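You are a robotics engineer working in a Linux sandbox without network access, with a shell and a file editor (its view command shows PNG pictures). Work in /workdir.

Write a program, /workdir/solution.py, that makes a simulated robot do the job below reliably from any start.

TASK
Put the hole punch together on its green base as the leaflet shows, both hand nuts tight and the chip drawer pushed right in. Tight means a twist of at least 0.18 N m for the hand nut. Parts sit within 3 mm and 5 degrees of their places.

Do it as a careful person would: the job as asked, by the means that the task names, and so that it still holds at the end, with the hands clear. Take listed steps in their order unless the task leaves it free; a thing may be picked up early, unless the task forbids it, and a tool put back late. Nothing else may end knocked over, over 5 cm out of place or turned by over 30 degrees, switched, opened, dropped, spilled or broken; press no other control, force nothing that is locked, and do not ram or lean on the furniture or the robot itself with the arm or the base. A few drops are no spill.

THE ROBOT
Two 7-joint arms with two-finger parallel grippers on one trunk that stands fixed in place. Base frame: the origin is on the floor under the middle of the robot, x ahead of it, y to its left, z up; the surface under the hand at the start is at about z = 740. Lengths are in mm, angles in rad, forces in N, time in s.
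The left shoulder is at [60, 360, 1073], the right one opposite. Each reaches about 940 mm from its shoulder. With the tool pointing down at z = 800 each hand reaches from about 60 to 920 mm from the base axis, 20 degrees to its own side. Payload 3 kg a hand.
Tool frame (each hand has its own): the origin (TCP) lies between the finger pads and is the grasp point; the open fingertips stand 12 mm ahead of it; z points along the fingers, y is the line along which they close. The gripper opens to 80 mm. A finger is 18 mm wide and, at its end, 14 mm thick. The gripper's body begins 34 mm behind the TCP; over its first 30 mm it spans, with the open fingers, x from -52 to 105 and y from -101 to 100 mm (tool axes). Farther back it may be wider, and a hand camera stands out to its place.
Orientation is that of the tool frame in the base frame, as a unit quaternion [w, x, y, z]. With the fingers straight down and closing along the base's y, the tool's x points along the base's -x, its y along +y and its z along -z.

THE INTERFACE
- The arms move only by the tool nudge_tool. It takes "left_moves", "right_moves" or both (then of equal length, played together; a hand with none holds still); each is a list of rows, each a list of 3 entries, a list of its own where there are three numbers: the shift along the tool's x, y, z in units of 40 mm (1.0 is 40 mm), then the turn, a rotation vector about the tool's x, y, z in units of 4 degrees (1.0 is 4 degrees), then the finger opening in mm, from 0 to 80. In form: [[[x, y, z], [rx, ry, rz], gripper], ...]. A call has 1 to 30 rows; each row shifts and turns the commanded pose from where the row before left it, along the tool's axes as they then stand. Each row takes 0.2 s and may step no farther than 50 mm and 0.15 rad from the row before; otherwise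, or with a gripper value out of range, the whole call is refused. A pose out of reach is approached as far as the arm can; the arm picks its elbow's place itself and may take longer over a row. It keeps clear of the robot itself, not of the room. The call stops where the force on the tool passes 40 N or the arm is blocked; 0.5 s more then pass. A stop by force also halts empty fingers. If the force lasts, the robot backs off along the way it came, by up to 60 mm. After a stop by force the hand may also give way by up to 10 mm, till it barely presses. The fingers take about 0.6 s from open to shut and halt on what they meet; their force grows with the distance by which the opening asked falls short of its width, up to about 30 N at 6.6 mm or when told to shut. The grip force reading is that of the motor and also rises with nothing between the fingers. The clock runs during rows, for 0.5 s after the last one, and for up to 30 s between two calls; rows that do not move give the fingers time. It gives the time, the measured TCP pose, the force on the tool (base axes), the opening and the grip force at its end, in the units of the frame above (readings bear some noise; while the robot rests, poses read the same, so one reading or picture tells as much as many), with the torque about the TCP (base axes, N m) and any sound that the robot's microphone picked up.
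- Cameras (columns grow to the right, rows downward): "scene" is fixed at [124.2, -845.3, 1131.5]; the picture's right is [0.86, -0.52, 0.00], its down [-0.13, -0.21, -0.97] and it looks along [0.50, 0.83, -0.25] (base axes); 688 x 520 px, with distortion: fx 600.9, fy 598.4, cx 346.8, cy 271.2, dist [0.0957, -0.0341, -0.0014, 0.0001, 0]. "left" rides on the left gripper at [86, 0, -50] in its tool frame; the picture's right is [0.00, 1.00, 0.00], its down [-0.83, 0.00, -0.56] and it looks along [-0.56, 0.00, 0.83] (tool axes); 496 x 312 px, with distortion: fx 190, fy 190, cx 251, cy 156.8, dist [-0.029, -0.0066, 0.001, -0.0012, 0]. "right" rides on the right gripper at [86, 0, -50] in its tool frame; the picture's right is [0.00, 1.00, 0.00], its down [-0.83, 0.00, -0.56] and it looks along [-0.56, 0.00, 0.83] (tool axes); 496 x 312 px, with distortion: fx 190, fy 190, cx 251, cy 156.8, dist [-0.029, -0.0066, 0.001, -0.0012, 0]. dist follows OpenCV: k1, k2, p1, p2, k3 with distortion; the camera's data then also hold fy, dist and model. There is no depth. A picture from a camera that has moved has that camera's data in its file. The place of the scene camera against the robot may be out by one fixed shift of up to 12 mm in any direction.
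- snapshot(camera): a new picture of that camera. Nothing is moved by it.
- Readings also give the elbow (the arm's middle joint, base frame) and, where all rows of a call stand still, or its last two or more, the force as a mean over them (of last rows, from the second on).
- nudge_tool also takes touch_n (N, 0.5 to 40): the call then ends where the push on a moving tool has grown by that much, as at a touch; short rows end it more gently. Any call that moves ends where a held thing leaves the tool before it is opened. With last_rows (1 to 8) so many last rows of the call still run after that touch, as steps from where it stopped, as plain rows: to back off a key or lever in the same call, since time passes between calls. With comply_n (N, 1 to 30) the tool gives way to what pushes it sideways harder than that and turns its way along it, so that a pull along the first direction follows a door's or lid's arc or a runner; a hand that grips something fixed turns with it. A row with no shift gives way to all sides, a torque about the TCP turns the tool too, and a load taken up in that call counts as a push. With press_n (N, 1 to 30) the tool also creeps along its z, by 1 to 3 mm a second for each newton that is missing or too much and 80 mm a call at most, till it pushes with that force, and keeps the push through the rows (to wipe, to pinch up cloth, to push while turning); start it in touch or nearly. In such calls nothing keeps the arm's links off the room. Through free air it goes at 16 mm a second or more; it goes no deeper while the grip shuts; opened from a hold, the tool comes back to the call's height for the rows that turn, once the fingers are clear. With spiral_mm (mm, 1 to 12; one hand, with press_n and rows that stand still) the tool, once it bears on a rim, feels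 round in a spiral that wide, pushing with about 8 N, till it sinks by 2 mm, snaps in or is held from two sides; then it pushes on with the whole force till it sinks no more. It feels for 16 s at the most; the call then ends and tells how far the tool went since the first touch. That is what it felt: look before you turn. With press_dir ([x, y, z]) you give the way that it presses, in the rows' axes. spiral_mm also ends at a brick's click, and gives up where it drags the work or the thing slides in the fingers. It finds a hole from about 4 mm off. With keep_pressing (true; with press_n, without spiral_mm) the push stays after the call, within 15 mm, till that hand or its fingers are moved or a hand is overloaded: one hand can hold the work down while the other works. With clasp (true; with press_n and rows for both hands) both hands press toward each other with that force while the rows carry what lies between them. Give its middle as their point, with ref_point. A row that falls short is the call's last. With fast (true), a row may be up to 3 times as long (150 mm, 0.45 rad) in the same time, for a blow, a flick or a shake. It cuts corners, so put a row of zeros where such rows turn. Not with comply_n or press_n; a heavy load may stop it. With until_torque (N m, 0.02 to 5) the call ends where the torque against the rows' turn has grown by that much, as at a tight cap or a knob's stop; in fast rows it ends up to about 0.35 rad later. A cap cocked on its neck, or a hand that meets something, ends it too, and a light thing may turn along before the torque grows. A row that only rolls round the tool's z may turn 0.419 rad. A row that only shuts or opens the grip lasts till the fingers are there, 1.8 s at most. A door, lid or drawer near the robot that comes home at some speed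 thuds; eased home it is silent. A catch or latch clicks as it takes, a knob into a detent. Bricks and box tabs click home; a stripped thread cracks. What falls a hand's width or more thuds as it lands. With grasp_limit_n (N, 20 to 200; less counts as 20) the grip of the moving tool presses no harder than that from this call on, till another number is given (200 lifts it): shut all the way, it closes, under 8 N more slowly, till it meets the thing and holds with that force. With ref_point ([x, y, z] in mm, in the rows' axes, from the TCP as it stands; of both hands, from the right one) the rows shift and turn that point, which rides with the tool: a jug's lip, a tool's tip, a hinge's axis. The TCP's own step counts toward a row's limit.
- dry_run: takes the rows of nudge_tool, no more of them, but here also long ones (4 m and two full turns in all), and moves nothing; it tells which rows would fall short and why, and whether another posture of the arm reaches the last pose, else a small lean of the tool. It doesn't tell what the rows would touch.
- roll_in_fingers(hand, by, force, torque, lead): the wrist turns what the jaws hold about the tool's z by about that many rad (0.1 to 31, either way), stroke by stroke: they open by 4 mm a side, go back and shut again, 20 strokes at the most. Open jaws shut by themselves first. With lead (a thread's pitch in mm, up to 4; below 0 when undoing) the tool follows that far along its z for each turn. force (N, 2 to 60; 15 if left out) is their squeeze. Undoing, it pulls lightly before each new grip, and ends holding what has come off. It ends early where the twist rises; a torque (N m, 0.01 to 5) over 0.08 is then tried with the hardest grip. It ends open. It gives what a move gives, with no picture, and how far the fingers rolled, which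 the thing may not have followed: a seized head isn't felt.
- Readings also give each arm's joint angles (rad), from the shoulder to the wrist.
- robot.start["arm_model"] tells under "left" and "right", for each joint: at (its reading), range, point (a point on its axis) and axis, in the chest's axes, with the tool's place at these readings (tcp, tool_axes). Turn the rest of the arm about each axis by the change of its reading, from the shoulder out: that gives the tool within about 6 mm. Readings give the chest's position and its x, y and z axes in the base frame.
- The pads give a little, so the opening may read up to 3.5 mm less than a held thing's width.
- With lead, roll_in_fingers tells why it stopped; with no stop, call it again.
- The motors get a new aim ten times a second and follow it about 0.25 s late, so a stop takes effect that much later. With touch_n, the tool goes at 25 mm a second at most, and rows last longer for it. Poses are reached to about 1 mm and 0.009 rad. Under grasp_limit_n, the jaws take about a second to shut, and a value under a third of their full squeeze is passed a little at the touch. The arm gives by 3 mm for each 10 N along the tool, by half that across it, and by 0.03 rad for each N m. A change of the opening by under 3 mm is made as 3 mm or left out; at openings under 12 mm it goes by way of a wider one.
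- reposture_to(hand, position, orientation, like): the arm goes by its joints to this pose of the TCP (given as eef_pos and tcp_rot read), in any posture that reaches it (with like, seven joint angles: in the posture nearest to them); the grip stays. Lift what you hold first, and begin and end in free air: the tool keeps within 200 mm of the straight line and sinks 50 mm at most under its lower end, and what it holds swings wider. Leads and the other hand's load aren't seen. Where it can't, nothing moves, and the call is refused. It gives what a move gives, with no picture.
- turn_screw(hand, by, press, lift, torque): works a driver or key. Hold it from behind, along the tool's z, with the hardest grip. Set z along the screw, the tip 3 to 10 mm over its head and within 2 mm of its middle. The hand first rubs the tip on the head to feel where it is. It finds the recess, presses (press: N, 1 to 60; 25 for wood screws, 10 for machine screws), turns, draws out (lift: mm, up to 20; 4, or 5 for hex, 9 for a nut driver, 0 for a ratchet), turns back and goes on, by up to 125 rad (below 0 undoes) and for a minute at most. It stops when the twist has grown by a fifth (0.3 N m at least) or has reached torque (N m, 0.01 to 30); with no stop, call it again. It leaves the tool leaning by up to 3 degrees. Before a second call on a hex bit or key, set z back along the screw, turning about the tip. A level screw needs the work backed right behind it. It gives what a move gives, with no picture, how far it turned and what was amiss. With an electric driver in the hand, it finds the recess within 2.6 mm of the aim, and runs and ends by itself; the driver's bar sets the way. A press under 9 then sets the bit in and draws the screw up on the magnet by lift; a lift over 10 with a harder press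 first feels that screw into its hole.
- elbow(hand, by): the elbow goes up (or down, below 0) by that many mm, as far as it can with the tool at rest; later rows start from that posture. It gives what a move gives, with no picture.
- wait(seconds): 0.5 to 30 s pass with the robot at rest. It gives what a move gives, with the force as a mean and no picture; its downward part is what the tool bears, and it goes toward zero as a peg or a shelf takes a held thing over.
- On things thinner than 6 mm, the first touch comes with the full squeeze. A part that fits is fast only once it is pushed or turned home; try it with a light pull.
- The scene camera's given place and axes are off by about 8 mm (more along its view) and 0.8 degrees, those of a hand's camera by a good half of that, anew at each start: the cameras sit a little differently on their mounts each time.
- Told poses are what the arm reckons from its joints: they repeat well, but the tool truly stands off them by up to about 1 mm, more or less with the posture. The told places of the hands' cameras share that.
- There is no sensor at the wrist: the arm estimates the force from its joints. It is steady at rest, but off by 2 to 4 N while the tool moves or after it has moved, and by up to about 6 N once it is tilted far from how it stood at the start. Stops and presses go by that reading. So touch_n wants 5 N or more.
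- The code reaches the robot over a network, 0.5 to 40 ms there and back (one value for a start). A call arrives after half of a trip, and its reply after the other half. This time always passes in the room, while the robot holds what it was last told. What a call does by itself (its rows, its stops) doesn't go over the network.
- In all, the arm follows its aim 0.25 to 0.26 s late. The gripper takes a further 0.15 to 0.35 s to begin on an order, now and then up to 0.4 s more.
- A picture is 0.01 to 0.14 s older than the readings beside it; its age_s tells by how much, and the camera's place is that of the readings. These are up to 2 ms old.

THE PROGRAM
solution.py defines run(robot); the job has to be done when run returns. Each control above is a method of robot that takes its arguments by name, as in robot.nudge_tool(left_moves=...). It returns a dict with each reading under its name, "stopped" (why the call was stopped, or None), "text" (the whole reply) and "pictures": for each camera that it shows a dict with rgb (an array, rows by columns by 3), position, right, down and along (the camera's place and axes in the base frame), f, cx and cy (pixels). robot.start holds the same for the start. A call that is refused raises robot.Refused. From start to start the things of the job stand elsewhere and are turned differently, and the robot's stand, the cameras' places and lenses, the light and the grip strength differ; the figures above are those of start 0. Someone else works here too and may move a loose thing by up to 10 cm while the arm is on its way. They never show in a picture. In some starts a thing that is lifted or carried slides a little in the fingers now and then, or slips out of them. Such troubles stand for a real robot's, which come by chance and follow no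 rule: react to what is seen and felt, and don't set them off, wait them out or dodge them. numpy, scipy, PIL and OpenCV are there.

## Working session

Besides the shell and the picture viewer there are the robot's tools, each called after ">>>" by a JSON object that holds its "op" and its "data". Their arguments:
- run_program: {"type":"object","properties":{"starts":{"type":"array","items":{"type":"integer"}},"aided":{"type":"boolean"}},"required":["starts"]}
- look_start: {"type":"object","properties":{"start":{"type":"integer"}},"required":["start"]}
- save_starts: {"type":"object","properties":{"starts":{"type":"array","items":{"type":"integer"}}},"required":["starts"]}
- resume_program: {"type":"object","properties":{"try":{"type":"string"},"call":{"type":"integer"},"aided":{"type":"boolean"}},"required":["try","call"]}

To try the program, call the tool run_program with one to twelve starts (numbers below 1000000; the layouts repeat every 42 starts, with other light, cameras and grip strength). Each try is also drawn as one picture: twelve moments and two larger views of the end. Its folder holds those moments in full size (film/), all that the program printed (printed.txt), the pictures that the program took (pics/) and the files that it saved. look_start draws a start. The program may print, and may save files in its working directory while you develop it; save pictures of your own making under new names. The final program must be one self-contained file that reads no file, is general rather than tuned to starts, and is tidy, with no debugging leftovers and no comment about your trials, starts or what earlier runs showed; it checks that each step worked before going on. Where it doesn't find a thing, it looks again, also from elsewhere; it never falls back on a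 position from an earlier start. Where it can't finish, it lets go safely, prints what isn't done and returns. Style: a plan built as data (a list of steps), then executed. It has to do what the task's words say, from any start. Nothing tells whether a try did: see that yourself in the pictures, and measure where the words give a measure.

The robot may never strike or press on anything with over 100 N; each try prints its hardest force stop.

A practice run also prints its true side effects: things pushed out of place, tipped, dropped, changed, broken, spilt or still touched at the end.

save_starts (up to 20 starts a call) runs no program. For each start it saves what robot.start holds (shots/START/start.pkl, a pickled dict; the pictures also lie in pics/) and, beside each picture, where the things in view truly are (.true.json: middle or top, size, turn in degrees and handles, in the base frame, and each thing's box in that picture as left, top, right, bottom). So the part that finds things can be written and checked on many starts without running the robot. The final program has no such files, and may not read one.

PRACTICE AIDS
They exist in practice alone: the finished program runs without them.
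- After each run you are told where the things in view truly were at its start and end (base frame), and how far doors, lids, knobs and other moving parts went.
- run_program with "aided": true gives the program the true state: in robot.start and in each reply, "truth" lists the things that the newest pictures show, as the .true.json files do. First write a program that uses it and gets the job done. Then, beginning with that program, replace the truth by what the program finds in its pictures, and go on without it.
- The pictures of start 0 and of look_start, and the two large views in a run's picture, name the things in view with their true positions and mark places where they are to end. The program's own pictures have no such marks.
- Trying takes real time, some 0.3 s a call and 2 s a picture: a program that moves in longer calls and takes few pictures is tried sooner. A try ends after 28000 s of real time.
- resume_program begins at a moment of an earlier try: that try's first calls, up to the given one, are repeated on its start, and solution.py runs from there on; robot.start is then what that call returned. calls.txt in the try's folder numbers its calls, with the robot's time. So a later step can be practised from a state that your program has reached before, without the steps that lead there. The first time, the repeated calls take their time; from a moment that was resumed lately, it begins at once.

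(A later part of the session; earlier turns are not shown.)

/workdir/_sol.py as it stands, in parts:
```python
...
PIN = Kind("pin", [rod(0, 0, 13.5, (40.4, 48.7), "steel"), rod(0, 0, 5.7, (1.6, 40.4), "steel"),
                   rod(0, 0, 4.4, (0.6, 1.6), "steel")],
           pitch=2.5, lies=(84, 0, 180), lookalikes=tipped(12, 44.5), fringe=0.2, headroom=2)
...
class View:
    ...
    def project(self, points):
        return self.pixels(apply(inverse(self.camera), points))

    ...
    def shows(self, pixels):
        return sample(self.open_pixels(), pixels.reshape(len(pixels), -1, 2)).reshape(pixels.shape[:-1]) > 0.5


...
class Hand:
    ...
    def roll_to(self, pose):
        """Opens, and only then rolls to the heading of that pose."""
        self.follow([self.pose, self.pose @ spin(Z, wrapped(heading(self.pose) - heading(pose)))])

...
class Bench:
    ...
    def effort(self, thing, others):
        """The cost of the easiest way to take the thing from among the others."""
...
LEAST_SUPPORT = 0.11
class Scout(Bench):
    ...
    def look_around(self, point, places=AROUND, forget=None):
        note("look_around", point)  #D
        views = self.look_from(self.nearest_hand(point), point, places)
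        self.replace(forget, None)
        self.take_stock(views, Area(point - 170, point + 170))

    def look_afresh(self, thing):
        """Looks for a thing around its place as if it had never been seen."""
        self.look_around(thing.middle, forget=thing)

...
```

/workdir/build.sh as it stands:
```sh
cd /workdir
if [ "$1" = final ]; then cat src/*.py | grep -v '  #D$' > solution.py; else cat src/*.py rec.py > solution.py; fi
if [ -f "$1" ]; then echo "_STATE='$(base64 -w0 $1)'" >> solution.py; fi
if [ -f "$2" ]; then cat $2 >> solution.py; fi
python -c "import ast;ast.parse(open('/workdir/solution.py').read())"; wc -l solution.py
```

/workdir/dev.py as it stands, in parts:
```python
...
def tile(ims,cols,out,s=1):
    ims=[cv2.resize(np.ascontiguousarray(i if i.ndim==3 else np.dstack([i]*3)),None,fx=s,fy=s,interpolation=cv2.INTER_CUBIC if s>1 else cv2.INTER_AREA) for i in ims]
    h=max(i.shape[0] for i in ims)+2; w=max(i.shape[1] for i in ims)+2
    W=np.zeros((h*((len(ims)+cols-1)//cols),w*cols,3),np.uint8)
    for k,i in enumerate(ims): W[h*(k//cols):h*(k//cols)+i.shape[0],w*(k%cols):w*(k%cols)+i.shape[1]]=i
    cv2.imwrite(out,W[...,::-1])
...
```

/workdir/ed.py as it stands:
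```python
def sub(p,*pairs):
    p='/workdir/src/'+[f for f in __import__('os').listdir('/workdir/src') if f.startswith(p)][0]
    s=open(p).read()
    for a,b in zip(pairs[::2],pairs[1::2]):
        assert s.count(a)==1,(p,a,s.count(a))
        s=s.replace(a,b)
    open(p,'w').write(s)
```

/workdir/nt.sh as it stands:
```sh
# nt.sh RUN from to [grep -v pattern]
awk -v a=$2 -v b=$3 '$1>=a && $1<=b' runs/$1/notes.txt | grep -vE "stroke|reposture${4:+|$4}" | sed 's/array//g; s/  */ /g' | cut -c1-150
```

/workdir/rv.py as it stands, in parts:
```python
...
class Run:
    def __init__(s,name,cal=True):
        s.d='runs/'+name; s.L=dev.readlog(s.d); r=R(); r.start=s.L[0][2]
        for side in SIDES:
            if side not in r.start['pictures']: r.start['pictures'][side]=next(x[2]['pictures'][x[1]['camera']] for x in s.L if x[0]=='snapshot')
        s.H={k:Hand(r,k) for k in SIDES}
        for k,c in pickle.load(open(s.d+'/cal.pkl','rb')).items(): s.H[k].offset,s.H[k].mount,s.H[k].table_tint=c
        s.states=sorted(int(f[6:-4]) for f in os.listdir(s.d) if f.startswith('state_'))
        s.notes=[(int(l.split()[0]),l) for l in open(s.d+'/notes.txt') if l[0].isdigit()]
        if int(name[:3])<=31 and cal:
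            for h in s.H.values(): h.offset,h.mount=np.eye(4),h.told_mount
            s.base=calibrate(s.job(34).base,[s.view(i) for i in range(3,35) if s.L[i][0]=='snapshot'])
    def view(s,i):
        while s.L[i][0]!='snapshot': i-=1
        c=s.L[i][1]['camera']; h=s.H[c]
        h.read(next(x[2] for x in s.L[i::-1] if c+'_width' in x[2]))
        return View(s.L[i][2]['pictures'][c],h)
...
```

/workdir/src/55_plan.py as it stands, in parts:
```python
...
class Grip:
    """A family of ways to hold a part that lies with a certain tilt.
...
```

```bash
cd /workdir; export OMP_NUM_THREADS=1 OPENBLAS_NUM_THREADS=1; cat > e1.py <<'E'
from ed import sub
sub('80','TIGHT_TORQUE = 0.35\n','TIGHT_TORQUES = [0.35] * 8 + [0.29] * 4 + [0.24] * 4\n',
'''        for _ in range(16):
            hand.roll_to(narrow)''','''        for torque in TIGHT_TORQUES:
            hand.roll_to(narrow)''','TIGHT_TORQUE, THREAD','torque, THREAD',
'''where the fingers clear the posts; tells whether it is tight."""
''','''where the fingers clear the posts; tells whether it is tight.

        It is tight once it has stood the torque twice running. Weak fingers slip first, so later strokes ask for less.
        """
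''')
E
python e1.py; sh build.sh runs/046_start169/state_186.pkl; for r in runs/046_*; do echo $r; grep -hE "LOST|get rid|insert|feel|travel|no longer|look_for" $r/notes.txt | awk '!/insert/ || ($3+2.5<$5)' | cut -c1-75; done
```

```text
2050 solution.py
runs/046_start164
80 travel True  [ 495.8 -172.   804.1] [ 492.7 -174.4  806.9]
161 travel True  [711.6  18.5 802.1] [709.1  19.5 800. ]
runs/046_start165
107 LOST pin [ 714.2 -205.2  796.2] 0.0 stopped in row 3 (right hand): the 
130 travel True  [644.2 -25.3 792.7] [643.7 -22.4 795.9]
136 LOST pin [388.4  66.3 776.2] 0.0 stopped in row 19 (right hand): the he
136 travel False stopped in row 19 (right hand): the held thing left the to
415 LOST pin [388.3 -42.  799. ] 0.0 stopped in row 3 (right hand): the hel
534 travel True  [ 374.8 -479.4 1079.4] [ 380. -480. 1080.]
542 travel True  [ 381.2  478.2 1082.2] [ 380.  480. 1080.]
runs/046_start166
67 travel True  [ 616.3 -160.   809.1] [ 613.9 -160.9  807. ]
97 LOST guide block [631.  416.5 806.3] 33.9 stopped in row 3 (left hand): 
119 travel True  [ 382.2  482.3 1080.3] [ 380.  480. 1080.]
354   no longer clear
378   insert 31.2 of 38.0 [  1.4   0.3 -31.2] [ 0.  -2.5  1.9]  the force o
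379   feel 44.8 [ -1.1  -1.7 -46. ] [  1.2 -10.9   8.6] 
runs/046_start167
98 LOST pin [812.8  -9.7 797.6] 27.4 stopped in row 3 (right hand): the hel
385 travel True  [ 380.2 -481.7 1076.5] [ 380. -480. 1080.]
525 travel True  [560.1 102.8 756.3] [557.9 100.4 757. ]
530 travel True  [ 378.7  477.8 1081.8] [ 380.  480. 1080.]
runs/046_start168
66 travel True  [ 614.6 -159.9  804. ] [ 614.  -161.3  807. ]
97 LOST pin [498.6 188.6 809.1] 0.0 stopped in row 21 (left hand): the held
97 travel False stopped in row 21 (left hand): the held thing left the tool
462   insert 4.5 of 44.0 [ 4.5 -0.4 -1.3] [ 0.  -1.  -0.1]  the force on th
463 get rid
runs/046_start169
151 travel True  [ 659.4 -229.8  799.7] [ 656.6 -227.8  799.9]
176   insert 2.7 of 10.0 [ 0.6  0.3 -2.7] [-0.7 -0.4 -0.2]  the force on th
177   feel 8.4 [-1.1 -2.2 -9.6] [ 1.2 -0.2  0.5]  it sank and bears again, 
runs/046_start170
47 travel True  [ 380.2  481.1 1077.1] [ 380.  480. 1080.]
runs/046_start171
129 travel True  [ 380.3  478.2 1082.5] [ 380.  480. 1080.]
495 travel True  [ 377.5 -478.3 1081. ] [ 380. -480. 1080.]
runs/046_start172
58 travel True  [ 381.9  480.5 1082.3] [ 380.  480. 1080.]
354 travel True  [ 382.2  479.5 1082.5] [ 380.  480. 1080.]
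388   insert 30.5 of 38.0 [  0.1   0.2 -30.5] [-0.5 -0.3  0.9] : the force 
389   feel 39.6 [  0.3   1.1 -40.8] [-1.1  0.1  0.6]  it sank and bears aga
397 travel True  [ 378.1 -480.8 1077.1] [ 380. -480. 1080.]
418 look_for pin
449 look_for pin
485 look_for pin
520 travel True  [ 378.8  480.1 1076. ] [ 380.  480. 1080.]
536   insert 30.8 of 38.0 [  0.6   0.6 -30.8] [-1.6 -1.6  1.4] : the force 
537   feel 39.4 [ -0.4  -2.1 -40.6] [-0.4 -0.8  1.4]  it sank and bears aga
620 travel True  [ 382.  -479.  1082.1] [ 380. -480. 1080.]
runs/046_start173
147   insert 5.1 of 10.0 [-0.1 -0.8 -5.1] [-1.7  0.  -0.8]  the force on th
148   feel 7.6 [ 0.1 -0.9 -8.8] [-0.8  0.6  0.5]  it sank and bears again, 
153 LOST hand nut [693.1 -24.8 850.3] 0.0 stopped in row 3 (right hand): th
176 travel True  [ 381.2 -480.8 1076.1] [ 380. -480. 1080.]
386   insert 4.2 of 8.0 [ 0.5 -0.1 -4.2] [-1.2 -0.6  0.9]  the force on the
387   feel 7.2 [-1.2 -1.  -8.4] [-1.   0.7  0. ]  it sank and bears again, 
456 travel True  [ 382.5  481.8 1079.5] [ 380.  480. 1080.]
```

>>> {"op": "resume_program", "data": {"try": "046_start169", "call": 186, "aided": true}}

```text
start 169: the program ran to its end; ended at 1158 s after 325 calls; force stops 0; side effects: none; picture: runs/047_start169/film.png
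truly, at the start (base frame, mm): die plate middle [708.0, 247.0, 751.0], turned 1.0 degrees; guide block middle [665.0, 410.0, 775.0], turned -178.0 degrees; brass spacer middle [614.0, -161.0, 758.0], turned -90.0 degrees; brass spacer middle [658.0, -161.0, 758.0], turned -90.0 degrees; return spring middle [420.0, -64.0, 753.0], turned -170.0 degrees; punch pin middle [482.0, 13.0, 745.0], turned -14.0 degrees; return spring middle [412.0, -168.0, 753.0], turned -26.0 degrees; punch pin middle [777.0, -366.0, 745.0], turned 24.0 degrees; return spring middle [661.0, -284.0, 753.0], turned 166.0 degrees; punch pin middle [757.0, 40.0, 745.0], turned -85.0 degrees; return spring middle [533.0, -126.0, 753.0], turned -3.0 degrees; punch pin middle [795.0, -19.0, 745.0], turned -25.0 degrees; press bar middle [577.0, 127.0, 759.0], turned -100.0 degrees; chip drawer middle [496.0, -327.0, 748.0], turned -126.0 degrees; hand nut middle [657.0, -228.0, 748.0], turned -113.0 degrees; hand nut middle [895.0, -233.0, 748.0], turned -149.0 degrees
truly, at the end (base frame, mm): die plate middle [680.0, 100.0, 771.0], turned -90.0 degrees; guide block middle [680.0, 100.0, 814.0], turned -90.0 degrees; return spring middle [670.0, 83.0, 806.0], turned -140.0 degrees; punch pin middle [670.0, 147.0, 803.0], turned 44.0 degrees; return spring middle [670.0, 147.0, 806.0], turned 140.0 degrees; punch pin middle [669.0, 52.0, 803.0], turned -165.0 degrees; return spring middle [670.0, 116.0, 806.0], turned -89.0 degrees; punch pin middle [670.0, 116.0, 803.0], turned 135.0 degrees; return spring middle [669.0, 52.0, 806.0], turned 53.0 degrees; punch pin middle [670.0, 83.0, 803.0], turned 15.0 degrees; press bar middle [676.0, 99.0, 847.0], turned -90.0 degrees; chip drawer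 middle [658.0, 100.0, 750.0], turned -90.0 degrees; hand nut middle [692.0, 22.0, 805.0], turned -110.0 degrees; hand nut middle [692.0, 178.0, 805.0], turned -115.0 degrees; brass letter middle [585.0, 495.0, 760.0], turned -90.0 degrees; brass letter middle [638.0, 495.0, 760.0], turned 2.0 degrees
```

```bash
cd /workdir; grep -h twist runs/047_start169/notes.txt | cut -c1-24 | tr '\n' ';'; echo; sh nt.sh 046_start172 376 530 "stroke|off |refit (press|chip)|correction|width|at grip|in hand|travel" | cut -c1-150 | head -60
```

```text
51   twist 0 65 ;54   twist 0 65 ;57   twist 0 65 ;60   twist 1 18 the twis;63   twist 2 19 the twis;116   twist 0 66 ;119   twist 0 65 ;122   twist 0 65 ;125   twist 1 14 the twi;128   twist 2 17 the twi;
379 sits pin 0.29 [720.1 -65.9 803.8] [ 0.2 -0. 0.2] tilt 0
379 sits spring 0.57 [719.9 -33.5 807.4] [0.1 0.4 1.4] tilt 0
379 sits spring 0.59 [719.9 -97.4 807. ] [-0.1 0.5 1. ] tilt 0
379 sits spring 0.56 [718.9 -1.2 806.9] [-0.9 0.7 0.9] tilt 1
379 MOVE pin fit right [ 870.8 -366.4 745.2] -> [719.8 -33.9 779. ] w 14 26.0 19.0 cost 1 0 6
381 refit pin 0.46 [ 870.5 -365.5 745.3] [-0.4 0.9 0.1] tilt 84
388 insert 30.5 of 38.0 [ 0.1 0.2 -30.5] [-0.5 -0.3 0.9] : the force on the tool changed by as much as was asked; the
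389 feel 39.6 [ 0.3 1.1 -40.8] [-1.1 0.1 0.6] it sank and bears again, or is held from two sides; the com
392 sits pin 0.31 [719.3 -34. 803.6] [-0.5 -0.1 -0. ] tilt 1
396 sits pin 0.36 [719.7 -65.8 804. ] [-0.2 0.1 0.4] tilt 0
396 sits pin 0.35 [720. -34.1 804.3] [ 0.2 -0.2 0.7] tilt 0
396 sits spring 0.58 [719.3 -97.1 807.2] [-0.7 0.8 1.2] tilt 1
396 sits spring 0.63 [718.5 -1.4 807.4] [-1.3 0.5 1.4] tilt 1
396 MOVE pin fit left [483. -29.6 745.3] -> [719.8 -1.9 779. ] w 14 26.0 26.0 cost 1 1 1
401 refit pin 0.35 [482.5 -27.6 745.3] [-0.5 2. 0. ] tilt 84
408 insert 38.0 of 38.0 [ 0.2 0.2 -38. ] [0.3 2.5 2.1] 
411 sits pin 0.28 [719.5 -1.7 803.3] [-0.3 0.2 -0.4] tilt 2
418 sits pin 0.29 [719.9 -65.9 803.9] [ 0. -0.1 0.2] tilt 0
418 sits pin 0.26 [720.4 -34.1 804. ] [ 0.5 -0.2 0.4] tilt 0
418 sits pin 0.42 [719.7 -2. 804.1] [-0.1 -0.1 0.5] tilt 0
418 sits spring 0.58 [719.8 -97.3 806.9] [-0.1 0.5 0.9] tilt 1
418 look_for pin
449 sits pin 0.00 [719.4 -96.5 801.5] [-0.5 1.3 -2.2] tilt 1
449 stuck pin 0.04 [734.1 -89. 810.8] tilt 52
449 found pin 1 (0, 8) (([677., 37., 758.]), 0.1)
449 found pin 1 (28, 34, 57) (([693., 46., 769.]), 0.08)
449 look_for pin
485 sits pin 0.00 [719.8 -98.6 803.8] [-0.2 -0.7 0.2] tilt 0
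485 stuck pin 0.04 [734.4 -94.7 810.7] tilt 48
485 found pin 1 (0, 8) (([ 697., -493., 753.]), 0.05)
485 found pin 1 (28, 34, 57) (([688., 30., 794.]), 0.06)
485 look_for pin
517 sits pin 0.00 [719.8 -98. 804.8] [-0.2 -0.1 1.2] tilt 0
517 stuck pin 0.05 [734.3 -94.3 811.3] tilt 47
517 found pin 1 (0, 8) (([682., 475., 745.]), 0.05)
517 found pin 1 (28, 34, 57) (([688., 30., 795.]), 0.07)
517 MOVE pin lift left [719.8 -1.9 803.6] -> [480.2 24.8 742.7] w 14 26.0 26.0 cost 1 7 0
519 refit pin 0.07 [718.3 -0.9 803.7] [-1.5 1. 0. ] tilt 1
519 look_around [719.8 -1.9 803.6]
526 refit pin 0.04 [689.1 30.2 795.5] [0.6 0.4 0.6] tilt 165
526 sits pin 0.24 [720.3 -2. 803.8] [ 0.5 -0.2 0.1] tilt 0
526 sits pin 0.00 [720.4 -98.2 804.3] [ 0.4 -0.3 0.7] tilt 1
526 stuck pin 0.04 [ 735.4 -100.8 812.4] tilt 46
526 found pin 1 (0, 8) (([684., 34., 757.]), 0.18)
526 MOVE pin fit right [683.9 34.4 757.2] -> [719.9 -97.9 779. ] w 14 26.0 26.0 cost 3 0 0
528 refit pin 0.29 [683.3 34.1 757.4] [-0.5 -0.4 0.2] tilt 14
```

```bash
cd /workdir; export OMP_NUM_THREADS=1 OPENBLAS_NUM_THREADS=1; grep -E "found pin|MOVE pin" runs/046_start172/notes.txt | cut -c1-190; sh nt.sh 046_start172 526 545 "stroke|off " | cut -c1-150 | head -12; cat > t5.py <<'E'
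from rv import *
ims=[]
def crop(r,i,p,half=45,sc=4):
    v=r.view(i); c=v.project(np.array(p,float)); 
    if not v.shows(c[None])[0]: return
    im=cv2.getRectSubPix(v.raw,(2*half,2*half),(float(c[0]),float(c[1])))
    im=cv2.resize(im,None,fx=sc,fy=sc,interpolation=cv2.INTER_CUBIC); cv2.putText(im,str(i),(4,16),0,.6,(255,0,255),2); ims.append(im)
r=Run('046_start172')
for i in [i for i in (*range(3,35),*range(519,529)) if r.L[i][0]=='snapshot']: crop(r,i,(682,40,760),40,3.2)
dev.tile(ims[-15:],5,'v/a.png')
E
python t5.py
```

```text
34   found pin 4 (0, 8) (array([ 871., -366.,  745.]), 0.26) (array([ 513., -264.,  745.]), 0.3) (array([ 486., -159.,  745.]), 0.25) (array([681.,  44., 764.]), 0.1)
88 MOVE pin fit right [ 512.8 -263.9  745.2] -> [501.1 -13.  742.7] w 14 26.0 26.0 cost 0 0 0
358 MOVE pin fit left [ 486.2 -158.9  745.2] -> [719.9 -65.9 779. ] w 14 26.0 26.0 cost 1 1 1
379 MOVE pin fit right [ 870.8 -366.4  745.2] -> [719.8 -33.9 779. ] w 14 26.0 19.0 cost 1 0 6
396 MOVE pin fit left [483.  -29.6 745.3] -> [719.8  -1.9 779. ] w 14 26.0 26.0 cost 1 1 1
449   found pin 1 (0, 8) (array([677.,  37., 758.]), 0.1)
449   found pin 1 (28, 34, 57) (array([693.,  46., 769.]), 0.08)
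485   found pin 1 (0, 8) (array([ 697., -493.,  753.]), 0.05)
485   found pin 1 (28, 34, 57) (array([688.,  30., 794.]), 0.06)
517   found pin 1 (0, 8) (array([682., 475., 745.]), 0.05)
517   found pin 1 (28, 34, 57) (array([688.,  30., 795.]), 0.07)
517 MOVE pin lift left [719.8  -1.9 803.6] -> [480.2  24.8 742.7] w 14 26.0 26.0 cost 1 7 0
526   found pin 1 (0, 8) (array([684.,  34., 757.]), 0.18)
526 MOVE pin fit right [683.9  34.4 757.2] -> [719.9 -97.9 779. ] w 14 26.0 26.0 cost 3 0 0
555 MOVE pin lift right [734.8 -90.3 813.3] -> [483.6 -12.5 742.7] w 14 26.0 26.0 cost 2 1 0
567 MOVE pin fit right [502.1  -0.8 745.3] -> [719.9 -97.9 779. ] w 14 26.0 26.0 cost 0 0 2
526 refit press bar 0.18 [ 829.1 -112.9 759.2] [ 1.2 -0. 0.2] tilt 0
526 refit pin 0.04 [689.1 30.2 795.5] [0.6 0.4 0.6] tilt 165
526 sits pin 0.24 [720.3 -2. 803.8] [ 0.5 -0.2 0.1] tilt 0
526 sits pin 0.00 [720.4 -98.2 804.3] [ 0.4 -0.3 0.7] tilt 1
526 stuck pin 0.04 [ 735.4 -100.8 812.4] tilt 46
526 found pin 1 (0, 8) (([684., 34., 757.]), 0.18)
526 MOVE pin fit right [683.9 34.4 757.2] -> [719.9 -97.9 779. ] w 14 26.0 26.0 cost 3 0 0
528 refit pin 0.29 [683.3 34.1 757.4] [-0.5 -0.4 0.2] tilt 14
530 at grip [0.2 0.2 0.2] 
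531 width 12.2 [-0.6 -0.9 1.9]
536 insert 30.8 of 38.0 [ 0.6 0.6 -30.8] [-1.6 -1.6 1.4] : the force on the tool changed by as much as was asked; the
537 feel 39.4 [ -0.4 -2.1 -40.6] [-0.4 -0.8 1.4] it sank and bears again, or is held from two sides; the com
```

View /workdir/v/a.png

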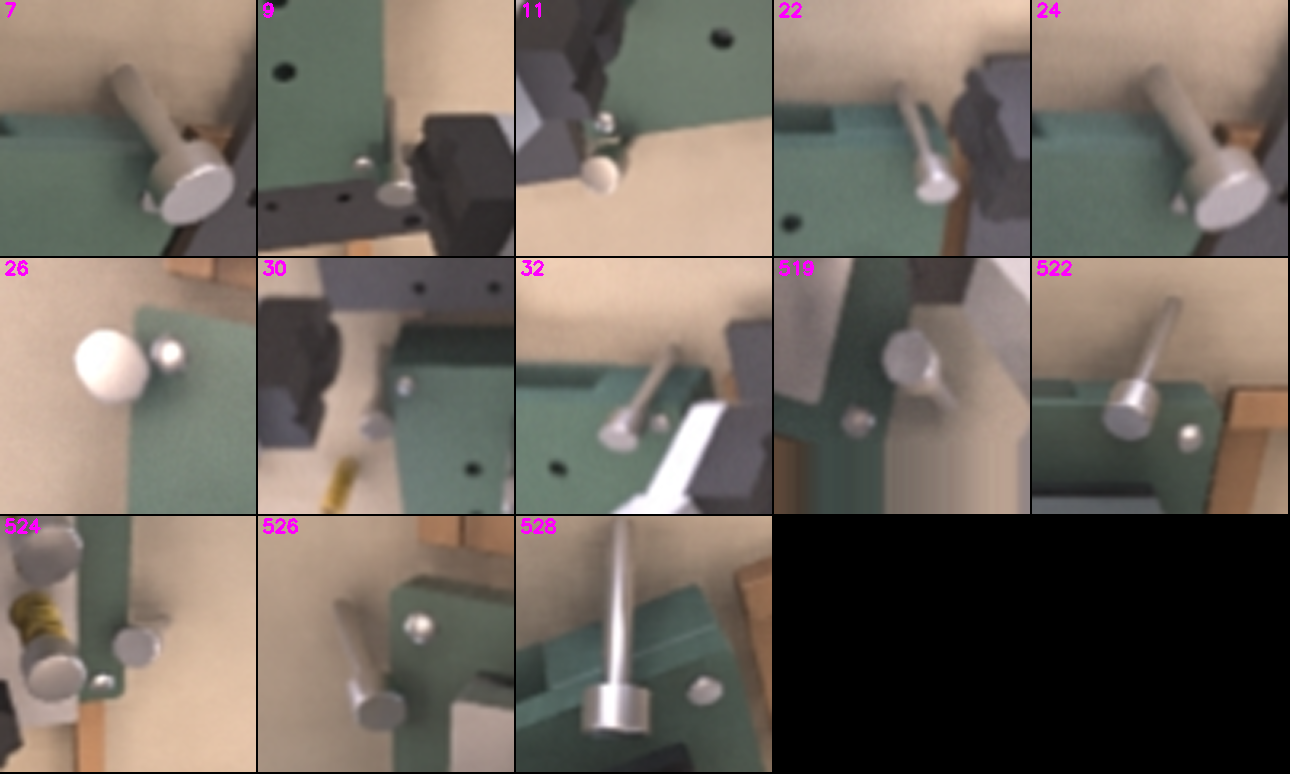

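```bash
cd /workdir; export OMP_NUM_THREADS=1 OPENBLAS_NUM_THREADS=1; sh nt.sh 046_start173 140 170 "stroke|off |refit (press|chip|pin|spring)|correction|width|at grip|travel" | cut -c1-150 | head -20; cat > e1.py <<'E'
from ed import sub
sub('80','0.86 * depth','depth - 3.5',
'''                    self.look_afresh(part)
        raise''','''                    self.look_around(part.middle, forget=part if dead_ends > 1 else None)
        raise''')
sub('60','if not tops or self.effort(stray','if not tops or stray.support < LEAST_SUPPORT or self.effort(stray')
sub('70','LEAST_SUPPORT = 0.11\n','','first=True)','first=True, least=0.08)')
sub('00','MARGINS =','LEAST_SUPPORT = 0.11\nMARGINS =')
sub('55','14, (12, 7), (90,)),\n    Grip(PIN, 0, "lift"','14, (12, 7), (90,), cost=10),\n    Grip(PIN, 0, "lift"')
E
python e1.py; sh build.sh; grep -n 'PIN, 0' src/55_plan.py
```

```text
144 in hand 0.34 [-0.3 -0.5 -0.4] [ 1.1 -0. -0.7]
146 in hand 0.33 [-0.3 -0.4 -0.4] [ 0.9 0. -0.6]
147 insert 5.1 of 10.0 [-0.1 -0.8 -5.1] [-1.7 0. -0.8] the force on the tool changed by as much as was asked; the 
148 feel 7.6 [ 0.1 -0.9 -8.8] [-0.8 0.6 0.5] it sank and bears again, or is held from two sides; the com
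150 in hand 0.28 [0.2 0.1 0.3] [ 0.3 -0. -0.2]
152 in hand 0.34 FREE(0.09) [ 0.6 -0. 3. ] [0.6 0.6 0. ]
153 LOST hand nut [693.1 -24.8 850.3] 0.0 stopped in row 3 (right hand): the held thing left the tool; the commanded pose 
154 look_around [693.3 -24.7 892. ]
160 sits hand nut 0.00 [691.5 128.6 812.4] [-0.2 0.3 0.4] tilt 0
160 stuck hand nut 0.00 [693.6 128.8 805.2] tilt 180
160 sits hand nut 0.38 [691.7 -28.2 812.2] [-0. -0.5 0.2] tilt 2
160 MOVE hand nut fit right [ 716.8 -331.2 747.9] -> [691.7 128.3 804. ] w 30 42.0 42.0 cost 1 0 0
163 refit hand nut 0.32 [ 717.1 -331.2 748. ] [ 0.3 -0. 0.1] tilt 0
169 in hand 0.34 [-0. -0. -0.] [-0.1 -0. 0.1]
2049 solution.py
54:    Grip(PIN, 0, "fit", [(0, 0, 49)], 14, (12, 7), (90,), cost=10),
55:    Grip(PIN, 0, "lift", [(0, 0, 44.5)], 14, (9, 6), (90,), either(45, 55)),
```

>>> {"op": "run_program", "data": {"starts": [174,175,176,177,178,179,180,181,182,214]}}

```text
start 174: the program ran to its end; ended at 1388 s after 600 calls; force stops 1, the hardest at 40 N; side effects: none; picture: runs/048_start174/film.png
truly, at the start (base frame, mm): die plate middle [560.0, 213.0, 751.0], turned -9.0 degrees; guide block middle [581.0, 338.0, 780.0], turned -21.0 degrees; brass spacer middle [507.0, -209.0, 758.0], turned -89.0 degrees; brass spacer middle [551.0, -208.0, 758.0], turned -89.0 degrees; return spring middle [688.0, -307.0, 753.0], turned -143.0 degrees; punch pin middle [454.0, -12.0, 745.0], turned -38.0 degrees; return spring middle [393.0, -216.0, 753.0], turned 122.0 degrees; punch pin middle [643.0, -47.0, 745.0], turned 177.0 degrees; return spring middle [521.0, -272.0, 753.0], turned 122.0 degrees; punch pin middle [704.0, -71.0, 745.0], turned 17.0 degrees; return spring middle [700.0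, 200.0, 753.0], turned 24.0 degrees; punch pin middle [512.0, -160.0, 753.0], turned -172.0 degrees; press bar middle [682.0, 60.0, 759.0], turned -90.0 degrees; chip drawer middle [474.0, -350.0, 748.0], turned -179.0 degrees; hand nut middle [595.0, -207.0, 756.0], turned -89.0 degrees; hand nut middle [693.0, -174.0, 748.0], turned 146.0 degrees
truly, at the end (base frame, mm): die plate middle [580.0, 50.0, 771.0], turned -90.0 degrees; guide block middle [580.0, 50.0, 814.0], turned -90.0 degrees; brass spacer middle [592.0, -29.0, 776.0], turned -28.0 degrees; return spring middle [569.0, 34.0, 806.0], turned -84.0 degrees; punch pin middle [569.0, 2.0, 803.0], turned 166.0 degrees; return spring middle [570.0, 2.0, 806.0], turned 172.0 degrees; punch pin middle [570.0, 66.0, 803.0], turned 175.0 degrees; return spring middle [570.0, 66.0, 806.0], turned 127.0 degrees; punch pin middle [570.0, 98.0, 803.0], turned 57.0 degrees; return spring middle [570.0, 98.0, 806.0], turned -29.0 degrees; punch pin middle [570.0, 34.0, 803.0], turned -14.0 degrees; press bar middle [577.0, 50.0, 847.0], turned -90.0 degrees; chip drawer middle [558.0, 50.0, 750.0], turned -90.0 degrees; hand nut middle [592.0, 128.0, 805.0], turned 176.0 degrees; hand nut middle [592.0, -28.0, 805.0], turned 119.0 degrees; brass letter middle [485.0, 505.0, 760.0], turned -88.0 degrees

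start 175: the program ran to its end; ended at 1117 s after 502 calls; force stops 0; side effects: none; picture: runs/048_start175/film.png
truly, at the start (base frame, mm): die plate middle [632.0, 366.0, 751.0], turned -17.0 degrees; guide block middle [654.0, 439.0, 783.0], turned -17.0 degrees; brass spacer middle [563.0, -112.0, 758.0], turned -89.0 degrees; brass spacer middle [607.0, -111.0, 758.0], turned -89.0 degrees; return spring middle [424.0, -16.0, 753.0], turned -81.0 degrees; punch pin middle [411.0, 97.0, 745.0], turned -147.0 degrees; return spring middle [471.0, -31.0, 753.0], turned 93.0 degrees; punch pin middle [557.0, 71.0, 745.0], turned -19.0 degrees; return spring middle [690.0, 59.0, 753.0], turned 29.0 degrees; punch pin middle [790.0, -136.0, 745.0], turned -32.0 degrees; return spring middle [428.0, -173.0, 753.0], turned 131.0 degrees; punch pin middle [503.0, 223.0, 745.0], turned -169.0 degrees; press bar middle [748.0, 228.0, 759.0], turned 94.0 degrees; chip drawer middle [739.0, -281.0, 748.0], turned 150.0 degrees; hand nut middle [651.0, -111.0, 756.0], turned -89.0 degrees; hand nut middle [749.0, 5.0, 748.0], turned 114.0 degrees
truly, at the end (base frame, mm): die plate middle [630.0, 151.0, 771.0], turned -90.0 degrees; guide block middle [630.0, 149.0, 814.0], turned -90.0 degrees; return spring middle [620.0, 165.0, 806.0], turned -107.0 degrees; punch pin middle [620.0, 166.0, 803.0], turned 150.0 degrees; return spring middle [621.0, 133.0, 806.0], turned 124.0 degrees; punch pin middle [620.0, 197.0, 803.0], turned -15.0 degrees; return spring middle [620.0, 198.0, 806.0], turned 130.0 degrees; punch pin middle [621.0, 101.0, 803.0], turned -145.0 degrees; return spring middle [621.0, 102.0, 806.0], turned 9.0 degrees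; punch pin middle [620.0, 133.0, 803.0], turned 30.0 degrees; press bar middle [627.0, 150.0, 847.0], turned -90.0 degrees; chip drawer middle [608.0, 150.0, 750.0], turned -90.0 degrees; hand nut middle [642.0, 72.0, 805.0], turned 173.0 degrees; hand nut middle [642.0, 228.0, 805.0], turned 41.0 degrees; brass letter middle [535.0, 545.0, 760.0], turned -90.0 degrees; brass letter middle [535.0, 605.0, 760.0], turned -88.0 degrees

start 176: the program ran to its end; ended at 1141 s after 518 calls; force stops 0; side effects: none; picture: runs/048_start176/film.png
truly, at the start (base frame, mm): die plate middle [630.0, 193.0, 751.0], turned -2.0 degrees; guide block middle [622.0, 370.0, 775.0], turned -180.0 degrees; brass spacer middle [564.0, -211.0, 758.0], turned -90.0 degrees; brass spacer middle [608.0, -211.0, 758.0], turned -90.0 degrees; return spring middle [769.0, 12.0, 753.0], turned -86.0 degrees; punch pin middle [529.0, 53.0, 745.0], turned -35.0 degrees; return spring middle [752.0, -96.0, 753.0], turned -84.0 degrees; punch pin middle [508.0, -43.0, 745.0], turned -14.0 degrees; return spring middle [742.0, -236.0, 753.0], turned 62.0 degrees; punch pin middle [743.0, -151.0, 745.0], turned 152.0 degrees; return spring middle [755.0, 110.0, 753.0], turned -15.0 degrees; punch pin middle [452.0, -205.0, 745.0], turned -90.0 degrees; press bar middle [720.0, 22.0, 759.0], turned -92.0 degrees; chip drawer middle [511.0, -375.0, 748.0], turned 38.0 degrees; hand nut middle [641.0, -299.0, 748.0], turned -53.0 degrees; hand nut middle [788.0, -264.0, 748.0], turned 71.0 degrees
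truly, at the end (base frame, mm): die plate middle [630.0, 50.0, 771.0], turned -90.0 degrees; guide block middle [630.0, 50.0, 814.0], turned -90.0 degrees; return spring middle [621.0, 98.0, 806.0], turned 49.0 degrees; punch pin middle [621.0, 97.0, 803.0], turned 45.0 degrees; return spring middle [621.0, 34.0, 806.0], turned -151.0 degrees; punch pin middle [621.0, 2.0, 803.0], turned 165.0 degrees; return spring middle [620.0, 2.0, 806.0], turned 112.0 degrees; punch pin middle [621.0, 34.0, 803.0], turned 41.0 degrees; return spring middle [620.0, 66.0, 806.0], turned -79.0 degrees; punch pin middle [620.0, 65.0, 803.0], turned 165.0 degrees; press bar middle [627.0, 50.0, 847.0], turned -90.0 degrees; chip drawer middle [608.0, 50.0, 750.0], turned -90.0 degrees; hand nut middle [642.0, 128.0, 805.0], turned -124.0 degrees; hand nut middle [642.0, -28.0, 805.0], turned 68.0 degrees; brass letter middle [535.0, 445.0, 760.0], turned -90.0 degrees; brass letter middle [588.0, 445.0, 760.0], turned 2.0 degrees

start 177: the program ran to its end; ended at 1278 s after 548 calls; force stops 0; side effects: none; picture: runs/048_start177/film.png
truly, at the start (base frame, mm): die plate middle [571.0, 242.0, 751.0], turned 8.0 degrees; guide block middle [725.0, 344.0, 775.0], turned -24.0 degrees; brass spacer middle [598.0, -187.0, 758.0], turned -94.0 degrees; brass spacer middle [642.0, -190.0, 758.0], turned -94.0 degrees; return spring middle [627.0, 6.0, 753.0], turned -158.0 degrees; punch pin middle [680.0, 170.0, 745.0], turned -114.0 degrees; return spring middle [533.0, -155.0, 753.0], turned -71.0 degrees; punch pin middle [439.0, -154.0, 745.0], turned 134.0 degrees; return spring middle [499.0, -238.0, 753.0], turned 83.0 degrees; punch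 pin middle [843.0, -305.0, 745.0], turned 81.0 degrees; return spring middle [869.0, -169.0, 753.0], turned -10.0 degrees; punch pin middle [780.0, 202.0, 745.0], turned -63.0 degrees; press bar middle [755.0, 47.0, 759.0], turned -88.0 degrees; chip drawer middle [662.0, -351.0, 748.0], turned 14.0 degrees; hand nut middle [588.0, -253.0, 748.0], turned -158.0 degrees; hand nut middle [800.0, -121.0, 748.0], turned -125.0 degrees
truly, at the end (base frame, mm): die plate middle [680.0, 51.0, 771.0], turned -90.0 degrees; guide block middle [680.0, 50.0, 814.0], turned -90.0 degrees; brass spacer middle [692.0, 128.0, 776.0], turned 150.0 degrees; return spring middle [671.0, 35.0, 806.0], turned -67.0 degrees; punch pin middle [671.0, 34.0, 803.0], turned 0.0 degrees; return spring middle [670.0, 66.0, 806.0], turned -126.0 degrees; punch pin middle [670.0, 66.0, 803.0], turned 120.0 degrees; return spring middle [671.0, 2.0, 806.0], turned 128.0 degrees; punch pin middle [670.0, 98.0, 803.0], turned 46.0 degrees; return spring middle [670.0, 98.0, 806.0], turned 97.0 degrees; punch pin middle [670.0, 2.0, 803.0], turned 162.0 degrees; press bar middle [677.0, 50.0, 847.0], turned -90.0 degrees; chip drawer middle [658.0, 50.0, 750.0], turned -90.0 degrees; hand nut middle [692.0, -28.0, 805.0], turned -174.0 degrees; hand nut middle [692.0, 128.0, 805.0], turned -100.0 degrees; brass letter middle [585.0, 505.0, 760.0], turned -88.0 degrees

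start 178: the program ran to its end; ended at 1114 s after 500 calls; force stops 0; side effects: none; picture: runs/048_start178/film.png
truly, at the start (base frame, mm): die plate middle [625.0, 211.0, 751.0], turned 3.0 degrees; guide block middle [687.0, 335.0, 780.0], turned -29.0 degrees; brass spacer middle [415.0, -232.0, 758.0], turned -92.0 degrees; brass spacer middle [459.0, -233.0, 758.0], turned -92.0 degrees; return spring middle [705.0, -178.0, 753.0], turned 71.0 degrees; punch pin middle [586.0, -69.0, 745.0], turned 67.0 degrees; return spring middle [459.0, -19.0, 753.0], turned 31.0 degrees; punch pin middle [608.0, -327.0, 745.0], turned 151.0 degrees; return spring middle [718.0, -210.0, 753.0], turned -91.0 degrees; punch pin middle [375.0, -100.0, 745.0], turned -53.0 degrees; return spring middle [670.0, -209.0, 753.0], turned 128.0 degrees; punch pin middle [461.0, 60.0, 745.0], turned 8.0 degrees; press bar middle [659.0, 27.0, 759.0], turned -96.0 degrees; chip drawer middle [476.0, -333.0, 748.0], turned -4.0 degrees; hand nut middle [503.0, -235.0, 756.0], turned -92.0 degrees; hand nut middle [613.0, -145.0, 748.0], turned -173.0 degrees
truly, at the end (base frame, mm): die plate middle [580.0, 50.0, 771.0], turned -90.0 degrees; guide block middle [581.0, 49.0, 814.0], turned -90.0 degrees; brass spacer middle [592.0, -28.0, 776.0], turned 162.0 degrees; return spring middle [570.0, 2.0, 806.0], turned 129.0 degrees; punch pin middle [570.0, 33.0, 803.0], turned -16.0 degrees; return spring middle [570.0, 66.0, 806.0], turned 36.0 degrees; punch pin middle [571.0, 66.0, 803.0], turned -174.0 degrees; return spring middle [570.0, 33.0, 806.0], turned 110.0 degrees; punch pin middle [570.0, 97.0, 803.0], turned 44.0 degrees; return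 spring middle [570.0, 98.0, 806.0], turned -126.0 degrees; punch pin middle [570.0, 2.0, 803.0], turned -163.0 degrees; press bar middle [577.0, 49.0, 847.0], turned -90.0 degrees; chip drawer middle [558.0, 49.0, 750.0], turned -90.0 degrees; hand nut middle [592.0, 128.0, 805.0], turned -154.0 degrees; hand nut middle [592.0, -28.0, 805.0], turned -145.0 degrees; brass letter middle [485.0, 505.0, 760.0], turned -88.0 degrees

start 179: the program ran to its end; ended at 1947 s after 877 calls; force stops 0; side effects: none; picture: runs/048_start179/film.png
truly, at the start (base frame, mm): die plate middle [624.0, 197.0, 751.0], turned 10.0 degrees; guide block middle [720.0, 312.0, 780.0], turned 21.0 degrees; brass spacer middle [564.0, -211.0, 758.0], turned -90.0 degrees; brass spacer middle [608.0, -211.0, 758.0], turned -90.0 degrees; return spring middle [761.0, -229.0, 753.0], turned -64.0 degrees; punch pin middle [671.0, -278.0, 745.0], turned 159.0 degrees; return spring middle [403.0, -193.0, 753.0], turned 96.0 degrees; punch pin middle [748.0, 74.0, 745.0], turned 52.0 degrees; return spring middle [749.0, -157.0, 753.0], turned 48.0 degrees; punch pin middle [731.0, -13.0, 745.0], turned -41.0 degrees; return spring middle [430.0, -95.0, 753.0], turned -101.0 degrees; punch pin middle [758.0, -89.0, 745.0], turned -132.0 degrees; press bar middle [482.0, 54.0, 759.0], turned -43.0 degrees; chip drawer middle [787.0, -349.0, 748.0], turned 37.0 degrees; hand nut middle [652.0, -211.0, 756.0], turned -90.0 degrees; hand nut middle [807.0, -234.0, 748.0], turned -6.0 degrees
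truly, at the end (base frame, mm): die plate middle [630.0, 50.0, 771.0], turned -90.0 degrees; guide block middle [630.0, 49.0, 814.0], turned -90.0 degrees; return spring middle [620.0, 66.0, 806.0], turned -18.0 degrees; return spring middle [620.0, 98.0, 806.0], turned 8.0 degrees; return spring middle [620.0, 34.0, 806.0], turned 20.0 degrees; punch pin middle [620.0, 98.0, 803.0], turned 105.0 degrees; punch pin middle [620.0, 66.0, 803.0], turned 155.0 degrees; press bar middle [626.0, 49.0, 847.0], turned -90.0 degrees; chip drawer middle [787.0, -349.0, 748.0], turned 37.0 degrees; hand nut middle [642.0, 128.0, 805.0], turned -143.0 degrees; hand nut middle [642.0, -28.0, 805.0], turned -29.0 degrees; brass letter middle [535.0, 505.0, 760.0], turned -88.0 degrees; brass letter middle [535.0, 445.0, 760.0], turned -90.0 degrees; brass letter middle [588.0, 505.0, 760.0], turned -87.0 degrees; brass letter middle [588.0, 445.0, 760.0], turned 2.0 degrees; type galley middle [615.0, 475.0, 744.0], turned -90.0 degrees
Not done, because no chip drawer was found in a place where it can be taken: start the chip drawer in its slot; push the chip drawer right in

start 180: the program ran to its end; ended at 892 s after 381 calls; force stops 0; side effects: none; picture: runs/048_start180/film.png
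truly, at the start (base frame, mm): die plate middle [734.0, 186.0, 751.0], turned 6.0 degrees; guide block middle [792.0, 278.0, 782.0], turned 167.0 degrees; brass spacer middle [591.0, -268.0, 758.0], turned -86.0 degrees; brass spacer middle [635.0, -265.0, 758.0], turned -86.0 degrees; return spring middle [781.0, -192.0, 753.0], turned 88.0 degrees; punch pin middle [620.0, 90.0, 745.0], turned -31.0 degrees; return spring middle [521.0, -139.0, 753.0], turned 29.0 degrees; punch pin middle [671.0, 131.0, 745.0], turned 66.0 degrees; return spring middle [831.0, -138.0, 753.0], turned 93.0 degrees; punch pin middle [588.0, 0.0, 745.0], turned -16.0 degrees; return spring middle [735.0, 29.0, 753.0], turned -15.0 degrees; punch pin middle [558.0, -66.0, 745.0], turned -6.0 degrees; press bar middle [814.0, 12.0, 759.0], turned -87.0 degrees; chip drawer middle [646.0, -401.0, 748.0], turned 76.0 degrees; hand nut middle [719.0, -261.0, 756.0], turned 41.0 degrees; hand nut middle [874.0, -297.0, 748.0], turned 101.0 degrees
truly, at the end (base frame, mm): die plate middle [680.0, 0.0, 771.0], turned -90.0 degrees; guide block middle [848.0, 305.0, 779.0], turned 165.0 degrees; brass spacer middle [692.0, 78.0, 776.0], turned -116.0 degrees; brass spacer middle [692.0, -78.0, 776.0], turned -51.0 degrees; return spring middle [781.0, -192.0, 753.0], turned 88.0 degrees; punch pin middle [527.0, 72.0, 745.0], turned -178.0 degrees; return spring middle [521.0, -139.0, 753.0], turned 29.0 degrees; punch pin middle [428.0, -50.0, 745.0], turned -122.0 degrees; return spring middle [831.0, -138.0, 753.0], turned 93.0 degrees; punch pin middle [453.0, 49.0, 745.0], turned 119.0 degrees; return spring middle [480.0, -1.0, 753.0], turned -69.0 degrees; punch pin middle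 [558.0, -66.0, 745.0], turned -6.0 degrees; press bar middle [814.0, 12.0, 759.0], turned -87.0 degrees; chip drawer middle [646.0, -401.0, 748.0], turned 76.0 degrees; hand nut middle [719.0, -261.0, 756.0], turned 41.0 degrees; hand nut middle [874.0, -297.0, 748.0], turned 101.0 degrees
Not done, because no guide block was found in a place where it can be taken: set the guide block on the spacers; start a hand nut on each stud; turn both hand nuts tight; stand a spring in each counterbore; put a pin through each spring; slip the press bar over the posts; start the chip drawer in its slot; push the chip drawer right in

start 181: the program ran to its end; ended at 1232 s after 536 calls; force stops 0; side effects: none; picture: runs/048_start181/film.png
truly, at the start (base frame, mm): die plate middle [618.0, 186.0, 751.0], turned -6.0 degrees; guide block middle [626.0, 262.0, 783.0], turned -6.0 degrees; brass spacer middle [564.0, -261.0, 758.0], turned -90.0 degrees; brass spacer middle [608.0, -261.0, 758.0], turned -90.0 degrees; return spring middle [499.0, 15.0, 753.0], turned -91.0 degrees; punch pin middle [762.0, -253.0, 745.0], turned -55.0 degrees; return spring middle [389.0, -91.0, 753.0], turned -96.0 degrees; punch pin middle [535.0, -31.0, 745.0], turned -29.0 degrees; return spring middle [622.0, -114.0, 753.0], turned -13.0 degrees; punch pin middle [379.0, -186.0, 745.0], turned 129.0 degrees; return spring middle [627.0, -209.0, 761.0], turned 127.0 degrees; punch pin middle [525.0, 55.0, 745.0], turned -95.0 degrees; press bar middle [713.0, 6.0, 759.0], turned -106.0 degrees; chip drawer middle [632.0, -430.0, 748.0], turned -148.0 degrees; hand nut middle [652.0, -261.0, 756.0], turned -90.0 degrees; hand nut middle [804.0, -315.0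, 748.0], turned -4.0 degrees
truly, at the end (base frame, mm): die plate middle [630.0, 0.0, 771.0], turned -90.0 degrees; guide block middle [630.0, 0.0, 814.0], turned -90.0 degrees; return spring middle [620.0, -16.0, 806.0], turned -90.0 degrees; punch pin middle [620.0, -15.0, 803.0], turned -135.0 degrees; return spring middle [620.0, -47.0, 806.0], turned -82.0 degrees; punch pin middle [620.0, 49.0, 803.0], turned 15.0 degrees; return spring middle [620.0, 16.0, 806.0], turned 79.0 degrees; punch pin middle [620.0, 16.0, 803.0], turned 166.0 degrees; return spring middle [620.0, 49.0, 806.0], turned -143.0 degrees; punch pin middle [620.0, -48.0, 803.0], turned -165.0 degrees; press bar middle [627.0, 1.0, 847.0], turned -90.0 degrees; chip drawer middle [608.0, -1.0, 750.0], turned -90.0 degrees; hand nut middle [642.0, 78.0, 805.0], turned -139.0 degrees; hand nut middle [642.0, -78.0, 805.0], turned 37.0 degrees; brass letter middle [535.0, 455.0, 760.0], turned -88.0 degrees; brass letter middle [535.0, 395.0, 760.0], turned -90.0 degrees

start 182: the program ran to its end; ended at 1005 s after 473 calls; force stops 0; side effects: none; picture: runs/048_start182/film.png
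truly, at the start (base frame, mm): die plate middle [489.0, 156.0, 751.0], turned 9.0 degrees; guide block middle [410.0, -30.0, 775.0], turned -109.0 degrees; brass spacer middle [488.0, -289.0, 758.0], turned -93.0 degrees; brass spacer middle [532.0, -292.0, 758.0], turned -93.0 degrees; return spring middle [528.0, -107.0, 753.0], turned 84.0 degrees; punch pin middle [357.0, -221.0, 745.0], turned 161.0 degrees; return spring middle [674.0, -190.0, 753.0], turned -111.0 degrees; punch pin middle [420.0, -227.0, 745.0], turned -96.0 degrees; return spring middle [634.0, 49.0, 753.0], turned -38.0 degrees; punch pin middle [692.0, 96.0, 745.0], turned -172.0 degrees; return spring middle [834.0, -322.0, 753.0], turned -21.0 degrees; punch pin middle [615.0, -266.0, 753.0], turned 43.0 degrees; press bar middle [708.0, -82.0, 759.0], turned -95.0 degrees; chip drawer middle [543.0, -440.0, 748.0], turned 58.0 degrees; hand nut middle [576.0, -294.0, 756.0], turned -93.0 degrees; hand nut middle [778.0, -286.0, 748.0], turned 4.0 degrees
truly, at the end (base frame, mm): die plate middle [580.0, -1.0, 771.0], turned -90.0 degrees; guide block middle [580.0, -1.0, 814.0], turned -90.0 degrees; brass spacer middle [592.0, 78.0, 776.0], turned 157.0 degrees; return spring middle [570.0, 48.0, 806.0], turned -153.0 degrees; punch pin middle [570.0, 48.0, 803.0], turned -15.0 degrees; return spring middle [570.0, 15.0, 806.0], turned -111.0 degrees; punch pin middle [570.0, -16.0, 803.0], turned 15.0 degrees; return spring middle [570.0, -17.0, 806.0], turned 3.0 degrees; punch pin middle [570.0, -48.0, 803.0], turned -162.0 degrees; return spring middle [570.0, -49.0, 806.0], turned 6.0 degrees; punch pin middle [570.0, 16.0, 803.0], turned 150.0 degrees; press bar middle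 [577.0, -1.0, 847.0], turned -90.0 degrees; chip drawer middle [558.0, 0.0, 750.0], turned -90.0 degrees; hand nut middle [592.0, -78.0, 805.0], turned -129.0 degrees; hand nut middle [592.0, 78.0, 805.0], turned 30.0 degrees; brass letter middle [485.0, 455.0, 760.0], turned -88.0 degrees

start 214: the program ran to its end; ended at 2260 s after 847 calls; force stops 0; side effects: none; picture: runs/048_start214/film.png
truly, at the start (base frame, mm): die plate middle [747.0, 98.0, 751.0], turned 1.0 degrees; guide block middle [753.0, 232.0, 780.0], turned -156.0 degrees; brass spacer middle [664.0, -311.0, 758.0], turned -90.0 degrees; brass spacer middle [708.0, -311.0, 758.0], turned -90.0 degrees; return spring middle [650.0, -34.0, 753.0], turned 56.0 degrees; punch pin middle [513.0, -263.0, 745.0], turned -57.0 degrees; return spring middle [788.0, -363.0, 753.0], turned 97.0 degrees; punch pin middle [486.0, -158.0, 745.0], turned -103.0 degrees; return spring middle [597.0, -31.0, 753.0], turned 115.0 degrees; punch pin middle [870.0, -366.0, 745.0], turned -154.0 degrees; return spring middle [610.0, -260.0, 753.0], turned 10.0 degrees; punch pin middle [681.0, 45.0, 764.0], turned 173.0 degrees; press bar middle [828.0, -113.0, 759.0], turned 57.0 degrees; chip drawer middle [664.0, -445.0, 748.0], turned -112.0 degrees; hand nut middle [752.0, -311.0, 756.0], turned -90.0 degrees; hand nut middle [876.0, -268.0, 748.0], turned 43.0 degrees
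truly, at the end (base frame, mm): die plate middle [730.0, -51.0, 771.0], turned -90.0 degrees; guide block middle [730.0, -50.0, 814.0], turned -90.0 degrees; return spring middle [721.0, -66.0, 806.0], turned -141.0 degrees; punch pin middle [721.0, -66.0, 804.0], turned 31.0 degrees; return spring middle [720.0, -34.0, 806.0], turned 127.0 degrees; punch pin middle [720.0, -34.0, 804.0], turned 165.0 degrees; return spring middle [720.0, -1.0, 806.0], turned -169.0 degrees; punch pin middle [721.0, -98.0, 804.0], turned -180.0 degrees; return spring middle [720.0, -98.0, 806.0], turned 68.0 degrees; punch pin middle [674.0, 37.0, 760.0], turned -147.0 degrees; press bar middle [828.0, -113.0, 759.0], turned 57.0 degrees; chip drawer middle [664.0, -445.0, 748.0], turned -112.0 degrees; hand nut middle [742.0, -128.0, 805.0], turned -142.0 degrees; hand nut middle [742.0, 28.0, 805.0], turned -11.0 degrees; brass letter middle [635.0, 405.0, 760.0], turned -88.0 degrees; brass letter middle [635.0, 345.0, 760.0], turned -90.0 degrees
Not done, because no pin was found in a place where it can be taken: put a pin through each spring; slip the press bar over the posts; start the chip drawer in its slot; push the chip drawer right in
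```

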